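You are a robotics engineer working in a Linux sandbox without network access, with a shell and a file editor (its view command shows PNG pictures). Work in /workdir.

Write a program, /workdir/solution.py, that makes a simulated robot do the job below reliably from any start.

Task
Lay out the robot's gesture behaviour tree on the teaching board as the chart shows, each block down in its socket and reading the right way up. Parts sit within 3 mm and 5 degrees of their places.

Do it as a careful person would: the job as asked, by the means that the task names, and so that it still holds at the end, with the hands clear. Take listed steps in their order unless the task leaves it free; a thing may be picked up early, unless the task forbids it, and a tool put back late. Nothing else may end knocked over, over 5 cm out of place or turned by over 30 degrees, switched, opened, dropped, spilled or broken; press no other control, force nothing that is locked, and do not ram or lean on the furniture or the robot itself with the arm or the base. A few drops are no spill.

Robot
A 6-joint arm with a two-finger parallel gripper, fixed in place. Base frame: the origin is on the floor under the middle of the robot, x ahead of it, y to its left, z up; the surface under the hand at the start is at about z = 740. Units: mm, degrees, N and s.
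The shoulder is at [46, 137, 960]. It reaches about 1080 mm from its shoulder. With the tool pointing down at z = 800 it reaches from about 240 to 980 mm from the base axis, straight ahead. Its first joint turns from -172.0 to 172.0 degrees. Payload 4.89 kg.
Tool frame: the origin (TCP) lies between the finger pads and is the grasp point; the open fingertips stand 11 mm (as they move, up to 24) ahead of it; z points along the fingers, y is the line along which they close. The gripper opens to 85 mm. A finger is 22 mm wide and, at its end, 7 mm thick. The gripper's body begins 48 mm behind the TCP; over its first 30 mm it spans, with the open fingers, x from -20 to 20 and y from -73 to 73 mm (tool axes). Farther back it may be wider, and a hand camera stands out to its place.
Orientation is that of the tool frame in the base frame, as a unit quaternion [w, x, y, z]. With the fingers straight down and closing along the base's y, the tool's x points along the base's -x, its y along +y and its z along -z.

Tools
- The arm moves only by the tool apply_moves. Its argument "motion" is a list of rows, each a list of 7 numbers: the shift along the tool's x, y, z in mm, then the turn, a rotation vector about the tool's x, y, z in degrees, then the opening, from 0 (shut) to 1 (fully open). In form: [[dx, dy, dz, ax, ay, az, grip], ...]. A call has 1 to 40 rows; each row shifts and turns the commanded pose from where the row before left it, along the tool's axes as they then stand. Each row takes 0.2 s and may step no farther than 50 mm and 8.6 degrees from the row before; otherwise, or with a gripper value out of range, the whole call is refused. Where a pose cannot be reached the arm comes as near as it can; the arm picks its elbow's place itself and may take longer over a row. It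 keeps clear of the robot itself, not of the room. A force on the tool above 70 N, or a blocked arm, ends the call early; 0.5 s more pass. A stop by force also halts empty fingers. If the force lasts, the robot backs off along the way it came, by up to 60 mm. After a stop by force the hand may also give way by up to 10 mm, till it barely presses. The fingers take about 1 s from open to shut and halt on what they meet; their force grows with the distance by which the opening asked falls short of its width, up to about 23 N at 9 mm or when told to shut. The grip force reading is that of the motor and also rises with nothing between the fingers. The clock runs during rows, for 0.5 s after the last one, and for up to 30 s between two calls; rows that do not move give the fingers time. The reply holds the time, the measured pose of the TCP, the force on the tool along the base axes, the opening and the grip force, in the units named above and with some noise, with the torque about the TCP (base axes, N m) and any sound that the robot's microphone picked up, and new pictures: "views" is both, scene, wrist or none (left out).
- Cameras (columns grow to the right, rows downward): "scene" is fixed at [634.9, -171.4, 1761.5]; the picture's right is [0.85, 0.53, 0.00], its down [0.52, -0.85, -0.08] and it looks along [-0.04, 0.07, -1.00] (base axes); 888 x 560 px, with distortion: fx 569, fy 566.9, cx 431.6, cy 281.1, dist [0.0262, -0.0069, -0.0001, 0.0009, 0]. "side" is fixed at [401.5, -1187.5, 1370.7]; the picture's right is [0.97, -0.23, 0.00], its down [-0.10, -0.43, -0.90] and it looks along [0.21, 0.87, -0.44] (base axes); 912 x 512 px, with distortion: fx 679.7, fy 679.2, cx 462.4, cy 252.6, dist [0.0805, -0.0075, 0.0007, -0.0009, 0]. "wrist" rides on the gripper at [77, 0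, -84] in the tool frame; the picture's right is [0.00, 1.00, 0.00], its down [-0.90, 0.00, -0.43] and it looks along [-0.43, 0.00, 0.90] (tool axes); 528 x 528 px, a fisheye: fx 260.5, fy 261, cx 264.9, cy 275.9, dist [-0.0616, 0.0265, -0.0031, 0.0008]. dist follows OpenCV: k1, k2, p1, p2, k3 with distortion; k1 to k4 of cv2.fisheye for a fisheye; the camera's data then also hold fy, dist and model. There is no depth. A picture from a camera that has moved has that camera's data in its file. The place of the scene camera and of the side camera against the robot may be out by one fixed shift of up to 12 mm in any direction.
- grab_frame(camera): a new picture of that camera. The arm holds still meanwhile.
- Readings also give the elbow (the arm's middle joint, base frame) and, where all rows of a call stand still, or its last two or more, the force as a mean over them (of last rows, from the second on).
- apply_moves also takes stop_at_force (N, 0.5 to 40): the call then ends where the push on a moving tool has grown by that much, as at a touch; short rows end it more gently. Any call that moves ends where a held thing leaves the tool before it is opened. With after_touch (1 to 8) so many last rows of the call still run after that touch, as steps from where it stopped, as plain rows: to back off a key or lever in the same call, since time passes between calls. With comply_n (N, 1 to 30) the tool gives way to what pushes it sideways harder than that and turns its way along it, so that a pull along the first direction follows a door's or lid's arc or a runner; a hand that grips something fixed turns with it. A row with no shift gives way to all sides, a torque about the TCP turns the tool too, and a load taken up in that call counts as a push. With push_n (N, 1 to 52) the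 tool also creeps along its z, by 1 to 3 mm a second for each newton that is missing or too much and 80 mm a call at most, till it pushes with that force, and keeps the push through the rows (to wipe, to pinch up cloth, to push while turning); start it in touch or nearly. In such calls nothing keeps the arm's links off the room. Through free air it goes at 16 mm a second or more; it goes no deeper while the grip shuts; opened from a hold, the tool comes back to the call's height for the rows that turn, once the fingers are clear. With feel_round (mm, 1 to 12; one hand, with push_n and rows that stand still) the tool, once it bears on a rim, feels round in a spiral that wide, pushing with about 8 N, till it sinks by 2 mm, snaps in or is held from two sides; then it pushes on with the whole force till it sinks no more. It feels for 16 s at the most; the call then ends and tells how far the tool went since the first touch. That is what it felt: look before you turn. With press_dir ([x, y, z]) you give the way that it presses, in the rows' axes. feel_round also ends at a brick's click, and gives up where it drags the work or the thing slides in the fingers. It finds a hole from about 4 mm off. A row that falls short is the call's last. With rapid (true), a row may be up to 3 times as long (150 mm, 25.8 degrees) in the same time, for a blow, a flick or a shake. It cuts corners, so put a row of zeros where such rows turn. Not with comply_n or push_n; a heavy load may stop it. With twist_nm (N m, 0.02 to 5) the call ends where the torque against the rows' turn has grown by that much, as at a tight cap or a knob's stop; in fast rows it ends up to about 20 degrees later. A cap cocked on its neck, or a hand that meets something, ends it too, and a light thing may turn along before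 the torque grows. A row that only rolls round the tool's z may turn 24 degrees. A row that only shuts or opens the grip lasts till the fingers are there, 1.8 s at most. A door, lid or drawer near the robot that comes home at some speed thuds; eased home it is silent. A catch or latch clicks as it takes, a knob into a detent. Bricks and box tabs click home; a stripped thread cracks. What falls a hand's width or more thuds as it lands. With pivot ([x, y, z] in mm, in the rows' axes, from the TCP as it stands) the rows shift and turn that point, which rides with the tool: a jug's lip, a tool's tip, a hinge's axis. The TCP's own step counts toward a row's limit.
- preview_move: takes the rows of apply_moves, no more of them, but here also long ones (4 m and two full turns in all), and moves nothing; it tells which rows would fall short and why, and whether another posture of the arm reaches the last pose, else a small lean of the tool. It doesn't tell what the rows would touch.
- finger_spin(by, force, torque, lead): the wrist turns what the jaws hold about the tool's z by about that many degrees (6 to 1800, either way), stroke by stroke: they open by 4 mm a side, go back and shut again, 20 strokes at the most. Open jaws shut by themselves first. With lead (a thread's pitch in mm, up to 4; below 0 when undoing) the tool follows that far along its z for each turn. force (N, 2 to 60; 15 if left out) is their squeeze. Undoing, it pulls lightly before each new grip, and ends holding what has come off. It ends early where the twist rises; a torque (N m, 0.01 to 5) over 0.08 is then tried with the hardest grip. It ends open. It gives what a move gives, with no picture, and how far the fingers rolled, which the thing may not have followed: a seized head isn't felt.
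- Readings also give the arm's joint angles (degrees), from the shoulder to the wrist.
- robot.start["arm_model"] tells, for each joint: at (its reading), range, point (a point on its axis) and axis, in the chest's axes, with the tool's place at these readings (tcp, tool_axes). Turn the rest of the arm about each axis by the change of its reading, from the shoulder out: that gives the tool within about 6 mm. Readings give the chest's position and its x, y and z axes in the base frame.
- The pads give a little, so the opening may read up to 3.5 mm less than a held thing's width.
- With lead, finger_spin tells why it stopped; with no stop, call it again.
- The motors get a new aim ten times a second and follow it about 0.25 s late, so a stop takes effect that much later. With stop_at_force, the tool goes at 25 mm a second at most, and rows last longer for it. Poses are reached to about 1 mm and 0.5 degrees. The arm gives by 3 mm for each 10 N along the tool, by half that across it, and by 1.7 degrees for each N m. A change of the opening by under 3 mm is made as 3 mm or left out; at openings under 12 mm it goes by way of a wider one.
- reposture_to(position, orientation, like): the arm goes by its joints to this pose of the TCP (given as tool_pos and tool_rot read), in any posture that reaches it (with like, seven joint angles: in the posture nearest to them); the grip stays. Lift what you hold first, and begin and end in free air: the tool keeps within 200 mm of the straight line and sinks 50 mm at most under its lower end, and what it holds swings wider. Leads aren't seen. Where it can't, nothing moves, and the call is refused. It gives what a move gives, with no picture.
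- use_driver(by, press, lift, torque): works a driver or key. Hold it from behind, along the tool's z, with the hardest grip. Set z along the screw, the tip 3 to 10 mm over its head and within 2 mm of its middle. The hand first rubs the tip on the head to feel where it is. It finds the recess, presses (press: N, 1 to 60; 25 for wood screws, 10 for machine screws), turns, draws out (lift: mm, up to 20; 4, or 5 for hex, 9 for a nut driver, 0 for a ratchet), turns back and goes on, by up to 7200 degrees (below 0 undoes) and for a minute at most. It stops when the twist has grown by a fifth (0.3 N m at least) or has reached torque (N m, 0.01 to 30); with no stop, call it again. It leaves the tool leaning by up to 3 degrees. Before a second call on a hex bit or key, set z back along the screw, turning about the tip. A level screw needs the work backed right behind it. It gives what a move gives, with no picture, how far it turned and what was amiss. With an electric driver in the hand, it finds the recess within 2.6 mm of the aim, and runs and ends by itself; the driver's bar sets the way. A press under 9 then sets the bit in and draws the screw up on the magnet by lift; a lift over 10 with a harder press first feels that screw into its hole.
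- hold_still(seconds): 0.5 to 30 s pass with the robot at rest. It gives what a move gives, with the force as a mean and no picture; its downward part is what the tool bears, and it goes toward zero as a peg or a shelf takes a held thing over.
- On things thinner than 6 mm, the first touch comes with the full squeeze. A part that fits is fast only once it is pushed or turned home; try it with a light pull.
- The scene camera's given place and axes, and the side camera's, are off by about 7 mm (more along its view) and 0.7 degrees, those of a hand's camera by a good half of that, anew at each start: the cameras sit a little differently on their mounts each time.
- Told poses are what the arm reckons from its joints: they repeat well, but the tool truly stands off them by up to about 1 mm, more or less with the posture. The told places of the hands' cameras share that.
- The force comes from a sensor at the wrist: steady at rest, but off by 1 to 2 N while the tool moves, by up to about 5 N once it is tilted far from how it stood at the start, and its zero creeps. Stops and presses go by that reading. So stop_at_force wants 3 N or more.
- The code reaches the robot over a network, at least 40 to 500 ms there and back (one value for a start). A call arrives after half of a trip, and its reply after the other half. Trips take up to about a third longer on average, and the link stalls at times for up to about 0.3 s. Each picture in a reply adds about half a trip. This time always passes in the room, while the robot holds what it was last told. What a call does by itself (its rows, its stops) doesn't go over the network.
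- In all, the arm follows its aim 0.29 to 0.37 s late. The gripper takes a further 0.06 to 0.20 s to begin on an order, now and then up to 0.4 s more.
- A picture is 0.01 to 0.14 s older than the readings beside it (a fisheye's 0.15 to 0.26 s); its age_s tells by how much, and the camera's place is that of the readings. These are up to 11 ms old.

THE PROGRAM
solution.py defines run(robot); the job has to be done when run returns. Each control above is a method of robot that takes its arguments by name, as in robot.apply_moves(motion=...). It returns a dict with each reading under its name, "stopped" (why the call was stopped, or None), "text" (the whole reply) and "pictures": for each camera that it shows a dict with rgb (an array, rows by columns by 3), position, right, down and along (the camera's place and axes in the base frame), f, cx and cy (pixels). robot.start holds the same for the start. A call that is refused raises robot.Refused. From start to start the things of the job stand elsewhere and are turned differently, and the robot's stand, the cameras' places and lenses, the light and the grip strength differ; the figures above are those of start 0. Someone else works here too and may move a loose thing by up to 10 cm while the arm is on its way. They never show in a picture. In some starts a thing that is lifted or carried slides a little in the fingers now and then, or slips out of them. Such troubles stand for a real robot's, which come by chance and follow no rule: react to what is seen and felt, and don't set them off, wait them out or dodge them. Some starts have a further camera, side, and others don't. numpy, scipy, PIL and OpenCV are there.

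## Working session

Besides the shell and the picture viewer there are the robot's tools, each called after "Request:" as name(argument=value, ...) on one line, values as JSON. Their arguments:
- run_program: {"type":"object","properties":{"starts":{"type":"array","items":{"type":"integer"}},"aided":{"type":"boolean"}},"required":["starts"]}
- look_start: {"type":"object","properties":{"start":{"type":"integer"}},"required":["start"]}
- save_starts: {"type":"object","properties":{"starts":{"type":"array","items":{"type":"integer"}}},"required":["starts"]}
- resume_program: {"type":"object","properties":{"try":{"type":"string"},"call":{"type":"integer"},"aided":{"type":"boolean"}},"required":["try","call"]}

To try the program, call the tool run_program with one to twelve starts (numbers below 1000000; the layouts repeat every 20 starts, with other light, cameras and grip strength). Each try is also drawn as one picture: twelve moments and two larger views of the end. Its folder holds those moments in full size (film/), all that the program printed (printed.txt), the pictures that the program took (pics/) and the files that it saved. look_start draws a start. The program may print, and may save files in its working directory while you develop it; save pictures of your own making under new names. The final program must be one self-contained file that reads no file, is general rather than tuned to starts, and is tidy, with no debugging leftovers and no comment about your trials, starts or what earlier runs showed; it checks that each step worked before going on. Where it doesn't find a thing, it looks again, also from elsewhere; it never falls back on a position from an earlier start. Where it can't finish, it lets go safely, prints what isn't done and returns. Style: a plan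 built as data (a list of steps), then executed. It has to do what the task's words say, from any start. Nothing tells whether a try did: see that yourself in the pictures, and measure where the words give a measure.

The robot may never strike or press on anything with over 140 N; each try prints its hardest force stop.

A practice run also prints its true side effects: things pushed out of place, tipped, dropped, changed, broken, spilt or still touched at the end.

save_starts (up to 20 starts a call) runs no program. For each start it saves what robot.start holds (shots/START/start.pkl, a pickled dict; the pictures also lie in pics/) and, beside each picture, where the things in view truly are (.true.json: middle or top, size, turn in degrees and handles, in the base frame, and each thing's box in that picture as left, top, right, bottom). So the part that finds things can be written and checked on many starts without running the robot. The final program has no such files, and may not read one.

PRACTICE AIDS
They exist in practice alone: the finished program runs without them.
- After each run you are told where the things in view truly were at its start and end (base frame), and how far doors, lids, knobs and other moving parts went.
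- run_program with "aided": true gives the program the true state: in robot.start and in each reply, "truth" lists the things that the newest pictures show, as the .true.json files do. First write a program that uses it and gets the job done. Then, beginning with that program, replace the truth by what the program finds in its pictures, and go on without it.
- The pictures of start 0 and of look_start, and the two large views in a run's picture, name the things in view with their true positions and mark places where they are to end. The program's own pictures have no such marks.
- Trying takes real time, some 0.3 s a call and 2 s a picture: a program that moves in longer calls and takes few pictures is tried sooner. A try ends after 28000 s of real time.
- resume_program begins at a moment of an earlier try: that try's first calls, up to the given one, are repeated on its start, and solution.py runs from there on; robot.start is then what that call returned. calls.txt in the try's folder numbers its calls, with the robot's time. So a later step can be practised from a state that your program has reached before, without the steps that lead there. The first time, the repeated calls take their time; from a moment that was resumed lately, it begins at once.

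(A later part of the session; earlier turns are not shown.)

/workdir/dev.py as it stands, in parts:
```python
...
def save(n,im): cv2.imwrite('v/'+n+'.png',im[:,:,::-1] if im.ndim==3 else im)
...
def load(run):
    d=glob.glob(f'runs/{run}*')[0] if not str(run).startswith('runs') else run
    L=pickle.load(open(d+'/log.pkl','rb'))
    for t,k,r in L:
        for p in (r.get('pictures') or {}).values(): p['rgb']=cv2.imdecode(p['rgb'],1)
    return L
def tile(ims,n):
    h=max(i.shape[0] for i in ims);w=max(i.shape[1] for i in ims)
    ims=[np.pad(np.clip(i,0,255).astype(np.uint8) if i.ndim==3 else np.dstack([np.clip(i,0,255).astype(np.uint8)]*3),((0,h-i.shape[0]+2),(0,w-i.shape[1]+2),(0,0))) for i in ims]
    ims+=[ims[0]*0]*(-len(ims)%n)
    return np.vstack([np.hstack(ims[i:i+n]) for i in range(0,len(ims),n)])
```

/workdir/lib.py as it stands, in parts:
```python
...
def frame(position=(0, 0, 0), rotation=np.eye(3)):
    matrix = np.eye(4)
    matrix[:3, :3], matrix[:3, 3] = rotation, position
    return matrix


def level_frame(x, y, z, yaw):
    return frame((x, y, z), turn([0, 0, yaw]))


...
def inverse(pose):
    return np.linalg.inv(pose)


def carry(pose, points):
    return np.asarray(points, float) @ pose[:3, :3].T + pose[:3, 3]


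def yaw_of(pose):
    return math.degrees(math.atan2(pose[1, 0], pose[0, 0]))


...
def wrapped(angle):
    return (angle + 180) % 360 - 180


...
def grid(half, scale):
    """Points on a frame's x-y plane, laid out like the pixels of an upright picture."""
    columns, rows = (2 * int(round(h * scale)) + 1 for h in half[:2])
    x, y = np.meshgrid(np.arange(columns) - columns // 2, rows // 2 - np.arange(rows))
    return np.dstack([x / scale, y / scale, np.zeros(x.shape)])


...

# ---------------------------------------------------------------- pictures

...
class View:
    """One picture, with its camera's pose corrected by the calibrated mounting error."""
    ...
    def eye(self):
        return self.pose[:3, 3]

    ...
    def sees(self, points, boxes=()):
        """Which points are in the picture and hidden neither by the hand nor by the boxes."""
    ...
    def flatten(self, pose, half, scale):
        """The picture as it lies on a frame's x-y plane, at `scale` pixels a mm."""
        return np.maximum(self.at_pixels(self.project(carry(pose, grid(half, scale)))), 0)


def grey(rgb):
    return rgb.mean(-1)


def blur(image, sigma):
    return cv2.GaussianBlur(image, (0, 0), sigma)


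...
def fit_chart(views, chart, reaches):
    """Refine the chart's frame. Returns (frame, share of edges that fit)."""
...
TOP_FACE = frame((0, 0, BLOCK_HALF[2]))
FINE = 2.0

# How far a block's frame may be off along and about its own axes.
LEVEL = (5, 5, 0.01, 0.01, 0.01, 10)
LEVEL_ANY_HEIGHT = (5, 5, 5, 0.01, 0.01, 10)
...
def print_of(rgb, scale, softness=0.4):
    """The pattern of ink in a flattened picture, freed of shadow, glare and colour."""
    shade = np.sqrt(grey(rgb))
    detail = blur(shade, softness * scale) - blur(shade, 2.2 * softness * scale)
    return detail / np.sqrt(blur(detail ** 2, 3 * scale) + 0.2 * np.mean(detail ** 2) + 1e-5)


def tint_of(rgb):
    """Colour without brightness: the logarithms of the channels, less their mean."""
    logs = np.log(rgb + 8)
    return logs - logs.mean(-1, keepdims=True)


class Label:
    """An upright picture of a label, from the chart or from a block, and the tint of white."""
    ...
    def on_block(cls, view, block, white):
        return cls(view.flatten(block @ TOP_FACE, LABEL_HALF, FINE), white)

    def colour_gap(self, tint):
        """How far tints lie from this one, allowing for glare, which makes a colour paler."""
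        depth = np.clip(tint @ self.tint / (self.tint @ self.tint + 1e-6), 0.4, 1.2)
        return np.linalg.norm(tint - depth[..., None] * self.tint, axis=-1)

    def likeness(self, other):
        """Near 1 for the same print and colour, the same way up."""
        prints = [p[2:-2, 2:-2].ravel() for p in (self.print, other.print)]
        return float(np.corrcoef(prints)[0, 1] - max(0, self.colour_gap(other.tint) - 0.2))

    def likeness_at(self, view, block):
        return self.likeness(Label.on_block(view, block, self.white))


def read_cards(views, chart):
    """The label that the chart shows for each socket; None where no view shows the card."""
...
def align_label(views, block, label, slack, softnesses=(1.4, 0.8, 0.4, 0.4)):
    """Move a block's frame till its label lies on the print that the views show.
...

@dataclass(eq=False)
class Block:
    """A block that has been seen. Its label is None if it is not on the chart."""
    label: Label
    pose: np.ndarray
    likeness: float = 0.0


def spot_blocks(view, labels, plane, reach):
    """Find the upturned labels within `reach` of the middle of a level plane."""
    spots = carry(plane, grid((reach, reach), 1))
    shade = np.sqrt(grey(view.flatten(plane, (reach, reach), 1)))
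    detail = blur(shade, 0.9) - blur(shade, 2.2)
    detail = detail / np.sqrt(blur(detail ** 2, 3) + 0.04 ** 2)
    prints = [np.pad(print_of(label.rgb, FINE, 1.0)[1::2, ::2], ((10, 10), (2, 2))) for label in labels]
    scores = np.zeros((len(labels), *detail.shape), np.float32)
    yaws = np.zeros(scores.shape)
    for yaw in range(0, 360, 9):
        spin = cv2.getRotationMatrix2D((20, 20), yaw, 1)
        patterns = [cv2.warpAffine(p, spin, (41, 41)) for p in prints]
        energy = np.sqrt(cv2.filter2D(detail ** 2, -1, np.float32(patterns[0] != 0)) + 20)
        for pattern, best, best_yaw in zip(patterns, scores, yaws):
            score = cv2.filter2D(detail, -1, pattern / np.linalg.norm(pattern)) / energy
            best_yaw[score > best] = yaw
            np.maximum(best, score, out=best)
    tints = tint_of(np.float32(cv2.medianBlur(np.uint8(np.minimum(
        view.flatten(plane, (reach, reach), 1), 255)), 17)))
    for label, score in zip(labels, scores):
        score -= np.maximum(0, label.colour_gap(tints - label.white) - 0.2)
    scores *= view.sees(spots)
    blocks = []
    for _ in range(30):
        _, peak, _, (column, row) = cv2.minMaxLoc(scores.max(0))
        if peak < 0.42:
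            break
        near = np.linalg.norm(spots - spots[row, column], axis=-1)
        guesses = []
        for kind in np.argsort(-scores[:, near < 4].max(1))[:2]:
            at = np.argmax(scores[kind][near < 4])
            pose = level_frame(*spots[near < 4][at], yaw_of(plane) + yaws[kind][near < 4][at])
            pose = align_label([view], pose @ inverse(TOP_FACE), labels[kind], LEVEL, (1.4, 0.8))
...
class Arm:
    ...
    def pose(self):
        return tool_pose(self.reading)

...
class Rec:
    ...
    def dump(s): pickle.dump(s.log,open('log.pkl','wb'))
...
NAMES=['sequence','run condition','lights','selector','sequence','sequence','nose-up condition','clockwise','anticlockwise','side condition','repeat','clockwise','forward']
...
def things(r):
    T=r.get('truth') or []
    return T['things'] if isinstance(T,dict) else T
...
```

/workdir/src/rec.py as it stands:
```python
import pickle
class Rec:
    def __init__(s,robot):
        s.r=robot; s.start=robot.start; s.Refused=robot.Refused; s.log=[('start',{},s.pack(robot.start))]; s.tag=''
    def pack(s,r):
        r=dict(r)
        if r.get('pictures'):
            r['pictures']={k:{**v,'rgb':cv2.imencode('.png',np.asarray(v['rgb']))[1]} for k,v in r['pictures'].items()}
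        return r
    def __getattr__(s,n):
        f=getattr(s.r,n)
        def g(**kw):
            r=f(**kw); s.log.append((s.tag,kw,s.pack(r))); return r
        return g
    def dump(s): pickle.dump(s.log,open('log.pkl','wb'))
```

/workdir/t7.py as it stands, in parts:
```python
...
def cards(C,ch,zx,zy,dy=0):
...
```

View /workdir/v/trays.png

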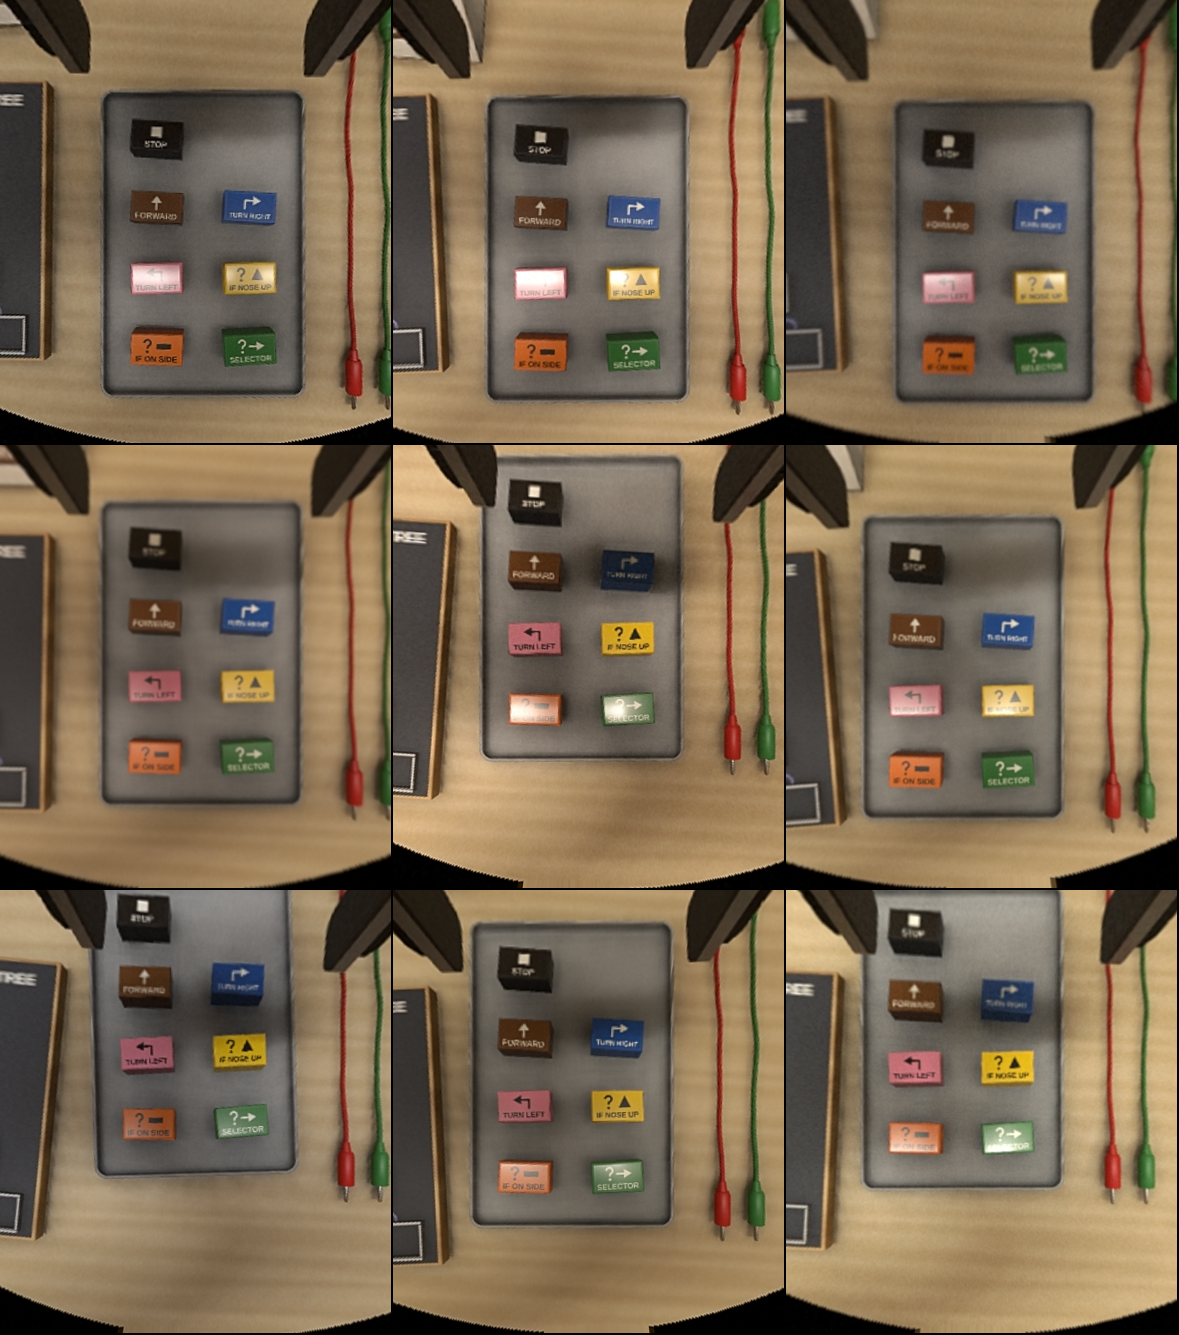

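```bash
cd /workdir && cat > t11.py <<'E'
from lib import *
import lib,time,pickle,sys
from dev import load,tile,save,gam
R=pickle.load(open('cal.pkl','rb'))
rows=[]
for run,(mount,board,ch) in R.items():
    L=load(run); D={t:r for t,k,r in L if r.get('pictures')}
    C=[View(r,mount=mount) for t,k,r in L if t=='chart' and r.get('pictures')]
    ch=fit_chart(C,ch,(3,2))[0]
    K=read_cards(C,ch)
    if None in K: continue
    idx=[NAMES.index(n) for n in dict.fromkeys(NAMES)]
    labs=[K[i] for i in idx]
    for r in [r for t,k,r in L if t=='tray' and r.get('pictures')]+[D['end']]:
        v=View(r,mount=mount)
        B=spot_blocks(v,labs,frame((*v.eye[:2]+[20,0],board[2,3]+(13 if r is D['end'] else 3))),170)
        for b in B:
            name=NAMES[K.index(b.label)]
            t=min(things(r),key=lambda t:np.linalg.norm(t['centre']-b.pose[:3,3])); d=np.linalg.norm(t['centre']-b.pose[:3,3])
            ok=d<4 and t['name']==name+' block' and abs(wrapped(t['yaw']-yaw_of(b.pose)))<5
            o=Label.on_block(v,b.pose,b.label.white)
            c=lambda sl:np.corrcoef(b.label.print[sl,2:-2].ravel(),o.print[sl,2:-2].ravel())[0,1]
            con=lambda l:np.std(blur(np.sqrt(grey(l.rgb)),1.4)-blur(np.sqrt(grey(l.rgb)),3))
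            rows.append((ok,b.likeness,c(slice(2,24)),c(slice(24,-2)),b.label.colour_gap(o.tint),con(o)/con(b.label),name,o.rgb,b.label.rgb))
pickle.dump(rows,open('rows.pkl','wb'))
A=np.array([r[:6] for r in rows],float)
for ok in (1,0):
    a=A[A[:,0]==ok]; print(len(a)); print(np.percentile(a[:,1:],[0,2,10,50,90,98,100],axis=0).round(2))
    m=np.minimum(a[:,2],a[:,3]); print('min',np.percentile(m,[0,2,10,50,90,98,100]).round(2))
F=sorted([r for r in rows if not r[0]],key=lambda r:-r[1])[:24]
T=sorted([r for r in rows if r[0]],key=lambda r:r[1])[:16]
save('a',tile([cv2.resize(np.vstack([r[7],r[8]]),None,fx=1.6,fy=1.6) for r in F+T],8))
for r in F[:10]+T[:10]: print(r[0],np.round(r[1:6],2),r[6])
E
python t11.py
```

```text
194
[[0.65 0.77 0.45 0.   0.42]
 [0.77 0.82 0.73 0.   0.47]
 [0.86 0.89 0.83 0.   0.61]
 [0.92 0.94 0.92 0.03 0.85]
 [0.96 0.97 0.96 0.14 1.03]
 [0.97 0.98 0.97 0.2  1.11]
 [0.97 0.99 0.98 0.34 1.13]]
min [0.45 0.73 0.83 0.91 0.95 0.96 0.97]
526
[[ 0.13 -0.17  0.06  0.    0.15]
 [ 0.38 -0.06  0.48  0.02  0.35]
 [ 0.43  0.01  0.55  0.04  0.41]
 [ 0.52  0.12  0.67  0.18  0.71]
 [ 0.6   0.3   0.79  0.22  0.98]
 [ 0.63  0.48  0.83  0.25  1.22]
 [ 0.67  0.57  0.85  0.26  1.49]]
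min [-0.17 -0.06  0.01  0.12  0.3   0.48  0.55]
False [0.67 0.31 0.84 0.23 0.75] forward
False [0.66 0.21 0.81 0.2  0.61] forward
False [0.64 0.18 0.81 0.21 0.75] forward
False [0.64 0.24 0.78 0.2  0.74] forward
False [0.64 0.25 0.83 0.19 0.81] clockwise
False [0.63 0.26 0.82 0.19 0.96] clockwise
False [0.63 0.03 0.84 0.2  0.89] clockwise
False [0.63 0.13 0.84 0.24 0.82] forward
False [0.63 0.1  0.83 0.19 0.81] clockwise
False [0.63 0.18 0.81 0.23 0.77] forward
True [0.65 0.86 0.45 0.04 0.97] sequence
True [0.67 0.79 0.54 0.03 1.03] sequence
True [0.75 0.81 0.68 0.02 0.78] run condition
True [0.75 0.79 0.7  0.03 1.11] sequence
True [0.77 0.9  0.93 0.34 0.84] run condition
True [0.81 0.85 0.77 0.03 1.05] sequence
True [0.82 0.87 0.77 0.03 0.99] sequence
True [0.82 0.92 0.74 0.05 0.94] sequence
True [0.83 0.84 0.82 0.03 1.07] sequence
True [0.83 0.97 0.77 0.24 0.74] sequence
```

View /workdir/v/a.png

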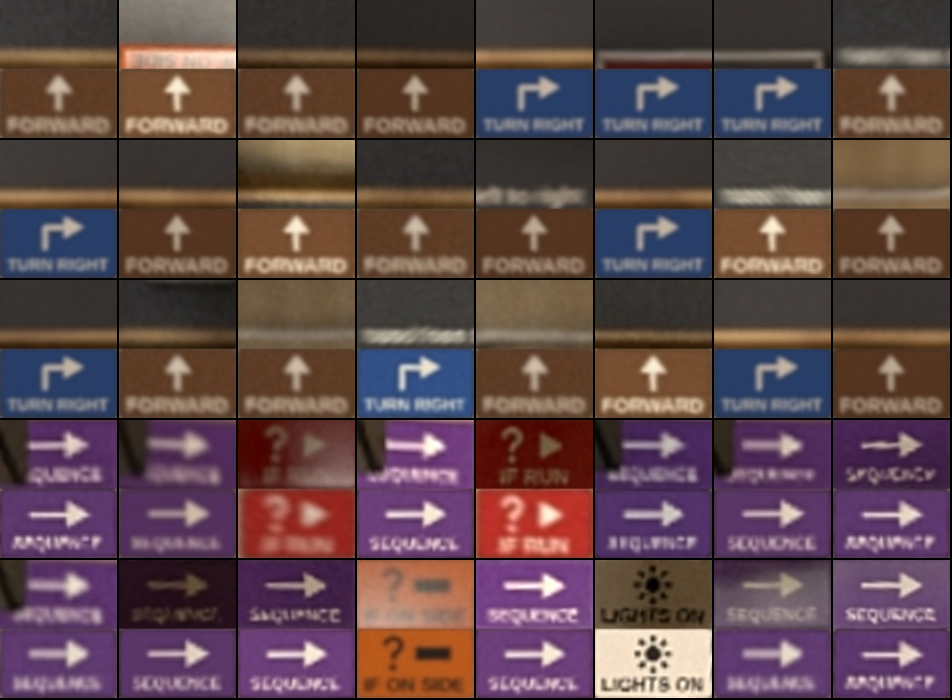

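```bash
cd /workdir && cat > t12.py <<'E'
from lib import *
import pickle
from dev import load,tile,save,gam
s=pickle.load(open('shots/0/start.pkl','rb'))
print(s.keys()); print(s['arm_model'])
L=load('runs/004_start14')
for t,k,r in L:
    if t.startswith('10 ') and r.get('pictures'):
        print(t,r['tool_pos'],[(x['name'][:6],x['centre'],x['yaw']) for x in things(r) if x['name'].startswith('repeat')])
for t,k,r in L:
    if t in('0 hover','0 top','12 top','12 hover'): print(t,r['tool_pos'],r['joint angles'] if 'joint angles' in r else [ (k,v) for k,v in r.items() if 'joint' in k])
for run in (2,3,4):
  L=load(f'runs/004_start{run}')
  for t,k,r in L:
    if t.endswith(' in'): print(run,t,r['tool_pos'][2],r['contact_force'],r['torque'],str(r['stopped'])[:90])
E
python t12.py; cat runs/004_start9/printed.txt | head; ls runs/004_start9
```

```text
dict_keys(['stopped', 'text', 'time_s', 'tool_pos', 'tool_rot', 'contact_force', 'torque', 'width', 'finger_force', 'joint angles', 'elbow', 'chest position', 'chest axes', 'pictures', 'arm_model'])
{'at': [5.88, 0.81, 0.0, 103.38, 104.23, 89.98, 5.9], 'range': [[-170.0, 170.0], [-95.0, 112.0], [0.0, 0.0], [2.0, 164.0], [-66.0, 273.0], [-170.0, 170.0], [-175.0, 175.0]], 'point': [[60.0, 0.0, 0.0], [45.9, 137.3, 0.0], [45.9, 137.3, 0.0], [65.3, 7.6, 425.0], [443.3, 46.5, 328.9], [430.3, 172.8, 328.9], [529.8, 183.1, 228.9]], 'axis': [[0.0, 0.0, 1.0], [-0.1024, 0.9947, 0.0], [0.0, 0.0, 0.0], [-0.1024, 0.9947, 0.0], [0.1024, -0.9947, 0.0], [-0.9947, -0.1024, -0.0007], [0.0007, 0.0004, -1.0]], 'slides': [False, False, False, False, False, False, False], 'tcp': [529.9, 183.2, 86.9], 'tool_axes': [[-1.0, 0.0003, -0.0007], [0.0003, 1.0, 0.0004], [0.0007, 0.0004, -1.0]]}
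10 truth [625.2, -165.1, 888.8] [('repeat', [608.0, 173.0, 753.0], -95.0)]
10 top [676.4, 167.3, 816.8] [('repeat', [608.0, 173.0, 753.0], -95.0)]
10 pre [608.5, 173.0, 793.3] [('repeat', [551.0, 145.0, 753.0], -93.0)]
10 grip [607.6, 172.8, 771.1] [('repeat', [551.0, 145.0, 753.0], -93.0)]
10 lift [608.0, 172.8, 811.3] [('repeat', [551.0, 145.0, 753.0], -93.0)]
10 hover [553.9, -288.8, 809.8] [('repeat', [551.0, 145.0, 753.0], -93.0)]
10 lost [553.6, -288.6, 890.5] [('repeat', [551.0, 145.0, 753.0], -93.0)]
0 top [619.0, 100.4, 815.6] [-3.4, 25.6, 0.0, 111.1, 136.6, 90.1, -2.4]
0 hover [682.5, -122.1, 810.8] [-23.3, 32.8, 0.0, 99.7, 132.6, 89.9, -26.0]
12 top [741.5, -423.7, 814.7] [-41.5, 52.1, 0.0, 62.7, 114.8, 89.8, -38.6]
12 hover [511.6, -315.9, 811.8] [-49.1, 24.4, 0.0, 113.8, 137.8, 89.9, -51.5]
2 0 in 781.8 [0.0, -0.1, 1.1] [-0.01, -0.02, -0.01] stopped in row 5: the force on the tool changed by as much as was asked; the commanded pos
2 1 in 781.4 [0.3, -0.5, 0.8] [0.02, -0.02, 0.0] stopped in row 5: the force on the tool changed by as much as was asked; the commanded pos
2 2 in 781.4 [0.7, 0.1, 0.4] [-0.02, 0.08, -0.02] stopped in row 5: the force on the tool changed by as much as was asked; the commanded pos
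2 3 in 784.3 [0.1, -0.6, -0.5] [-0.03, 0.07, -0.02] stopped in row 5: the force on the tool changed by as much as was asked; the commanded pos
2 4 in 781.5 [0.3, 0.7, 0.8] [-0.09, 0.06, -0.02] stopped in row 5: the force on the tool changed by as much as was asked; the commanded pos
2 5 in 781.5 [0.3, -0.5, 0.6] [0.0, 0.01, -0.01] stopped in row 5: the force on the tool changed by as much as was asked; the commanded pos
2 6 in 782.4 [-0.4, 0.2, 1.3] [-0.05, 0.03, -0.01] stopped in row 5: the force on the tool changed by as much as was asked; the commanded pos
2 7 in 783.5 [0.0, -0.3, 0.5] [0.04, 0.02, -0.02] stopped in row 5: the force on the tool changed by as much as was asked; the commanded pos
2 8 in 784.0 [-0.3, 0.4, 0.2] [-0.07, -0.04, -0.03] stopped in row 4: the force on the tool changed by as much as was asked; the commanded pos
2 9 in 784.5 [-0.7, -0.2, 0.1] [0.04, -0.04, -0.03] stopped in row 5: the force on the tool changed by as much as was asked; the commanded pos
2 10 in 781.8 [-0.5, 0.1, 0.2] [0.0, -0.08, 0.0] stopped in row 5: the force on the tool changed by as much as was asked; the commanded pos
2 11 in 781.5 [-0.1, -0.2, 0.4] [0.0, -0.04, -0.02] stopped in row 5: the force on the tool changed by as much as was asked; the commanded pos
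2 12 in 781.7 [0.3, 0.1, 0.3] [-0.03, 0.04, -0.01] stopped in row 5: the force on the tool changed by as much as was asked; the commanded pos
3 0 in 782.4 [-0.2, -0.3, 0.4] [0.03, -0.04, 0.03] stopped in row 5: the force on the tool changed by as much as was asked; the commanded pos
3 1 in 782.4 [-0.3, -0.4, 0.9] [0.07, 0.01, 0.02] stopped in row 5: the force on the tool changed by as much as was asked; the commanded pos
3 2 in 782.6 [0.0, 0.1, 1.0] [-0.04, -0.02, 0.03] stopped in row 5: the force on the tool changed by as much as was asked; the commanded pos
3 3 in 782.2 [-0.5, -0.1, 0.9] [0.02, -0.05, 0.03] stopped in row 5: the force on the tool changed by as much as was asked; the commanded pos
3 4 in 782.3 [-0.2, -0.8, 1.2] [0.06, -0.07, 0.02] stopped in row 5: the force on the tool changed by as much as was asked; the commanded pos
3 5 in 782.7 [-0.5, -0.3, 0.9] [-0.01, -0.1, 0.04] stopped in row 5: the force on the tool changed by as much as was asked; the commanded pos
3 6 in 781.8 [-0.8, -0.8, 0.6] [0.07, -0.12, 0.01] stopped in row 5: the force on the tool changed by as much as was asked; the commanded pos
3 7 in 782.0 [-0.3, 0.0, 0.4] [-0.01, -0.06, 0.01] stopped in row 5: the force on the tool changed by as much as was asked; the commanded pos
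3 8 in 785.2 [-0.9, -0.8, -0.5] [-0.03, -0.06, 0.02] stopped in row 5: the force on the tool changed by as much as was asked; the commanded pos
3 9 in 781.7 [-0.2, 0.0, 0.0] [-0.02, -0.01, 0.03] stopped in row 5: the force on the tool changed by as much as was asked; the commanded pos
3 10 in 782.1 [-0.5, -0.1, 1.4] [-0.01, -0.08, 0.03] stopped in row 5: the force on the tool changed by as much as was asked; the commanded pos
3 11 in 782.5 [-0.2, -0.2, 1.5] [0.02, -0.04, 0.01] stopped in row 5: the force on the tool changed by as much as was asked; the commanded pos
3 12 in 784.2 [-1.1, 0.1, -0.1] [-0.02, -0.11, 0.0] stopped in row 5: the force on the tool changed by as much as was asked; the commanded pos
4 0 in 781.9 [0.4, -0.1, 1.0] [0.06, 0.03, 0.02] stopped in row 5: the force on the tool changed by as much as was asked; the commanded pos
4 1 in 782.5 [-0.4, 0.4, 0.7] [0.02, 0.0, 0.04] stopped in row 5: the force on the tool changed by as much as was asked; the commanded pos
4 2 in 781.9 [0.3, 0.3, 0.9] [-0.04, -0.04, 0.03] stopped in row 5: the force on the tool changed by as much as was asked; the commanded pos
4 3 in 782.0 [-0.1, 0.9, 0.6] [-0.1, -0.05, 0.0] stopped in row 5: the force on the tool changed by as much as was asked; the commanded pos
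4 4 in 781.7 [0.2, 0.3, 0.3] [0.05, 0.0, 0.04] stopped in row 5: the force on the tool changed by as much as was asked; the commanded pos
4 5 in 785.1 [-0.3, 0.0, 0.0] [-0.01, -0.05, 0.01] stopped in row 5: the force on the tool changed by as much as was asked; the commanded pos
4 6 in 781.8 [0.4, 0.7, 1.5] [-0.03, -0.03, 0.02] stopped in row 5: the force on the tool changed by as much as was asked; the commanded pos
4 7 in 782.3 [-0.6, 0.3, 1.0] [0.0, -0.09, 0.0] stopped in row 5: the force on the tool changed by as much as was asked; the commanded pos
4 8 in 782.0 [0.4, 0.8, 0.5] [-0.1, 0.05, 0.02] stopped in row 5: the force on the tool changed by as much as was asked; the commanded pos
4 9 in 782.4 [0.2, 0.3, 0.8] [-0.01, -0.02, 0.03] stopped in row 5: the force on the tool changed by as much as was asked; the commanded pos
4 10 in 784.3 [-0.8, 0.1, 0.2] [0.06, -0.02, 0.02] stopped in row 5: the force on the tool changed by as much as was asked; the commanded pos
4 11 in 784.4 [-0.2, 0.2, 0.3] [0.11, -0.02, 0.01] stopped in row 5: the force on the tool changed by as much as was asked; the commanded pos
4 12 in 781.9 [-0.4, -0.2, 0.9] [0.01, -0.01, 0.02] stopped in row 5: the force on the tool changed by as much as was asked; the commanded pos
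cal [ 0.7  -0.98  0.2   0.07 -0.16  0.05] [ 657.43 -157.64  758.02] -95.42 0.99
9 side  fit 0.61 d [0.4 0.1] w 40.0 None brd [-0.1  0.2 -0. ] 1.00 48 LOST
calls.txt
film
film.png
log.pkl
pics
printed.txt
solution.py
txt.txt
```

```bash
cd /workdir && python - <<'E'
s=open('src/45_label.py').read()
s=s.replace('''FINE = 2.0
''','''FINE = 2.0
SYMBOL, WORDS = np.s_[2:25, 2:-2], np.s_[25:-2, 2:-2]
ALIKE = 0.68
''')
s=s.replace('''        prints = [p[2:-2, 2:-2].ravel() for p in (self.print, other.print)]
        return float(np.corrcoef(prints)[0, 1] - max(0, self.colour_gap(other.tint) - 0.2))
''','''        symbol, words = (np.corrcoef(self.print[part].ravel(), other.print[part].ravel())[0, 1]
                         for part in (SYMBOL, WORDS))
        return float(0.7 * symbol + 0.3 * words - max(0, self.colour_gap(other.tint) - 0.2))
''')
i=s.index('@dataclass(eq=False)')
s=s[:i]+'''@dataclass(eq=False)
class Block:
    """A block that has been seen: its card, its frame, its own label, the socket that it fills."""
    card: Label
    pose: np.ndarray
    face: Label = None
    socket: int = None


def spot_blocks(view, cards, plane, reach):
    """Find the upturned labels within `reach` of the middle of a level plane."""
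    spots = carry(plane, grid((reach, reach), 1))
    flat = view.flatten(plane, (reach, reach), 1)
    shade = np.sqrt(grey(flat))
    detail = blur(shade, 0.9) - blur(shade, 2.2)
    detail = detail / np.sqrt(blur(detail ** 2, 3) + 0.04 ** 2)
    symbols = [np.pad(print_of(card.rgb, FINE, 1.0)[1:27:2, 6:-6:2], ((8, 16), (3, 3))) for card in cards]
    scores = np.zeros((len(cards), *detail.shape), np.float32)
    yaws = np.zeros(scores.shape)
    for yaw in range(0, 360, 10):
        spin = cv2.getRotationMatrix2D((18, 18), yaw, 1)
        patterns = [cv2.warpAffine(symbol, spin, symbol.shape) for symbol in symbols]
        energy = np.sqrt(cv2.filter2D(detail ** 2, -1, np.float32(patterns[0] != 0)) + 20)
        for pattern, best, best_yaw in zip(patterns, scores, yaws):
            score = cv2.filter2D(detail, -1, pattern / np.linalg.norm(pattern)) / energy
            best_yaw[score > best] = yaw
            np.maximum(best, score, out=best)
    tints = tint_of(np.float32(cv2.medianBlur(np.uint8(np.minimum(flat, 255)), 17)))
    for card, score in zip(cards, scores):
        score -= np.maximum(0, card.colour_gap(tints - card.white) - 0.2)
    scores *= view.sees(spots)
    blocks = []
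    while scores.max() > 0.55:
        kind, row, column = np.unravel_index(scores.argmax(), scores.shape)
        near = np.linalg.norm(spots - spots[row, column], axis=-1)
        pose = level_frame(*spots[row, column], yaw_of(plane) + yaws[kind, row, column])
        pose = align_label([view], pose @ inverse(TOP_FACE), cards[kind], LEVEL_ANY_HEIGHT, (1.4, 0.8))
        scores[kind, near < 8] = 0
        if cards[kind].likeness_at(view, pose) > ALIKE:
            blocks.append(Block(cards[kind], pose))
            scores[:, near < 20] = 0
    return blocks


'''
open('src/45_label.py','w').write(s)
E
cat src/[12346][05]*.py src/rec.py src/x1.py > lib.py
cat > t9.py <<'E'
from lib import *
import lib,time,pickle,sys
from dev import load,tile,save,gam
R=pickle.load(open('cal.pkl','rb'))
cnt=[0]; al=lib.align_label
def al2(*a): cnt[0]+=1; return al(*a)
lib.align_label=al2
for run,(mount,board,ch) in R.items():
    L=load(run); D={t:r for t,k,r in L if r.get('pictures')}
    C=[View(r,mount=mount) for t,k,r in L if t=='chart' and r.get('pictures')]
    ch=fit_chart(C,ch,(3,2))[0]
    K=read_cards(C,ch)
    if None in K: print(run,'hidden',[i for i,k in enumerate(K) if k is None]); continue
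    M=np.array([[a.likeness(b) for b in K] for a in K]); same=np.array([[a==b for b in NAMES] for a in NAMES])
    print(run,'cards same %.2f diff %.2f'%(M[same].min(),M[~same].max()),end=' ')
    idx=[NAMES.index(n) for n in dict.fromkeys(NAMES)]
    labs=[K[i] for i in idx]
    good=[];bad=[];E=[]
    for r in [r for t,k,r in L if t=='tray' and r.get('pictures')]+[D['end']]:
        v=View(r,mount=mount); t0=time.time(); cnt[0]=0
        B=spot_blocks(v,labs,frame((*v.eye[:2]+[20,0],board[2,3]+(13 if r is D['end'] else 3))),170); dt=time.time()-t0
        n=0
        for b in B:
            name=NAMES[K.index(b.card)]; l=b.card.likeness_at(v,b.pose)
            t=min(things(r),key=lambda t:np.linalg.norm(t['centre']-b.pose[:3,3])); d=np.linalg.norm(t['centre']-b.pose[:3,3])
            if d<12 and t['name']==name+' block' and abs(wrapped(t['yaw']-yaw_of(b.pose)))<5: good.append(l); n+=1; E.append(b.pose[:3,3]-t['centre'])
            else: bad.append((round(l,2),name[:5],t['name'][:5],round(d)))
        print(n,'(%d)'%cnt[0],end=' ')
    print('%.1fs'%dt,np.sort(good)[:4],sorted(bad)[::-1][:3],len(bad),np.mean(E,0),np.std(E,0))
E
python t9.py
```

```text
003 hidden [1]
004_start2 cards same 0.90 diff 0.30 6 (61) 5 (45) 12 (50) 2.8s [0.73 0.83 0.89 0.89] [(0.72, 'light', 'light', 19)] 1 [-0.09 -0.14  1.89] [1.24 1.17 2.97]
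004_start3 cards same 0.95 diff 0.34 6 (104) 6 (117) 12 (138) 3.6s [0.71 0.74 0.85 0.87] [(0.75, 'light', 'light', 20)] 1 [-0.42  0.02  1.21] [0.87 1.3  2.71]
004_start4 cards same 0.98 diff 0.35 6 (92) 6 (78) 11 (86) 3.2s [0.88 0.91 0.91 0.91] [(0.72, 'light', 'light', 17)] 1 [-0.58 -1.34  0.86] [0.74 1.12 2.18]
004_start6 cards same 0.94 diff 0.31 6 (44) 4 (32) 12 (43) 2.7s [0.75 0.83 0.88 0.88] [(0.69, 'light', 'light', 17)] 1 [-0.41  0.48  0.29] [0.71 0.7  1.63]
004_start8 cards same 0.97 diff 0.33 6 (60) 6 (59) 12 (72) 3.1s [0.87 0.87 0.89 0.9 ] [(0.75, 'light', 'light', 16)] 1 [-0.44  0.08  0.19] [1.19 1.01 2.49]
004_start9 cards same 0.93 diff 0.33 7 (70) 6 (41) 11 (43) 2.5s [0.81 0.87 0.89 0.9 ] [] 0 [-0.71  0.52  1.24] [1.35 0.98 2.43]
004_start14 cards same 0.95 diff 0.33 6 (57) 6 (47) 11 (60) 2.9s [0.84 0.87 0.87 0.9 ] [(0.78, 'light', 'light', 9)] 1 [-0.4  -0.06 -0.24] [0.79 0.76 2.03]
004_start17 cards same 0.94 diff 0.35 6 (76) 6 (49) 11 (67) 2.2s [0.77 0.82 0.84 0.88] [(0.76, 'light', 'light', 14)] 1 [-0.17  0.08  0.06] [0.75 0.72 2.05]
```

```bash
cd /workdir && python - <<'E'
s=open('src/45_label.py').read()
s=s.replace('''    symbols = [np.pad(print_of(card.rgb, FINE, 1.0)[1:27:2, 6:-6:2], ((8, 16), (3, 3))) for card in cards]
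''','''    stress = np.where(np.arange(21) < 12, 1, 0.4).astype(np.float32)[:, None]
    prints = [np.pad(stress * print_of(card.rgb, FINE, 1.0)[1::2, ::2], ((10, 10), (2, 2))) for card in cards]
''')
s=s.replace('''(18, 18), yaw, 1)
        patterns = [cv2.warpAffine(symbol, spin, symbol.shape) for symbol in symbols]''','''(20, 20), yaw, 1)
        patterns = [cv2.warpAffine(upright, spin, upright.shape) for upright in prints]''')
s=s.replace('scores.max() > 0.55','scores.max() > 0.48')
s=s.replace('float(0.7 * symbol + 0.3 * words - max','float(min(symbol, (symbol + words) / 2) - max')
open('src/45_label.py','w').write(s)
E
cat src/[12346][05]*.py src/rec.py src/x1.py > lib.py; python t9.py
```

```text
003 hidden [1]
004_start2 cards same 0.89 diff 0.21 7 (17) 5 (11) 12 (20) 3.0s [0.77 0.86 0.87 0.87] [] 0 [-0.07 -0.1   1.87] [1.19 1.14 2.91]
004_start3 cards same 0.94 diff 0.22 7 (46) 5 (43) 12 (47) 2.6s [0.71 0.83 0.84 0.84] [] 0 [-0.53  0.04  1.74] [0.93 1.37 2.53]
004_start4 cards same 0.97 diff 0.25 7 (42) 6 (39) 12 (35) 2.4s [0.84 0.87 0.88 0.89] [] 0 [-0.65 -1.3   1.06] [0.75 1.13 2.22]
004_start6 cards same 0.91 diff 0.22 7 (11) 4 (5) 13 (19) 2.5s [0.74 0.78 0.84 0.84] [] 0 [-0.45  0.5   0.41] [0.66 0.68 1.61]
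004_start8 cards same 0.96 diff 0.22 7 (38) 6 (28) 13 (34) 2.6s [0.85 0.86 0.87 0.87] [] 0 [-0.55  0.06  0.39] [1.22 0.98 2.49]
004_start9 cards same 0.91 diff 0.22 7 (12) 6 (9) 12 (17) 2.4s [0.81 0.86 0.87 0.88] [] 0 [-0.76  0.47  1.33] [1.34 0.98 2.42]
004_start14 cards same 0.94 diff 0.22 7 (24) 6 (19) 12 (21) 2.4s [0.82 0.82 0.83 0.88] [] 0 [-0.47 -0.01 -0.15] [0.8  0.75 2.02]
004_start17 cards same 0.93 diff 0.25 7 (31) 6 (30) 12 (26) 2.6s [0.76 0.82 0.83 0.85] [] 0 [-0.35  0.03  0.39] [0.97 0.81 2.28]
```

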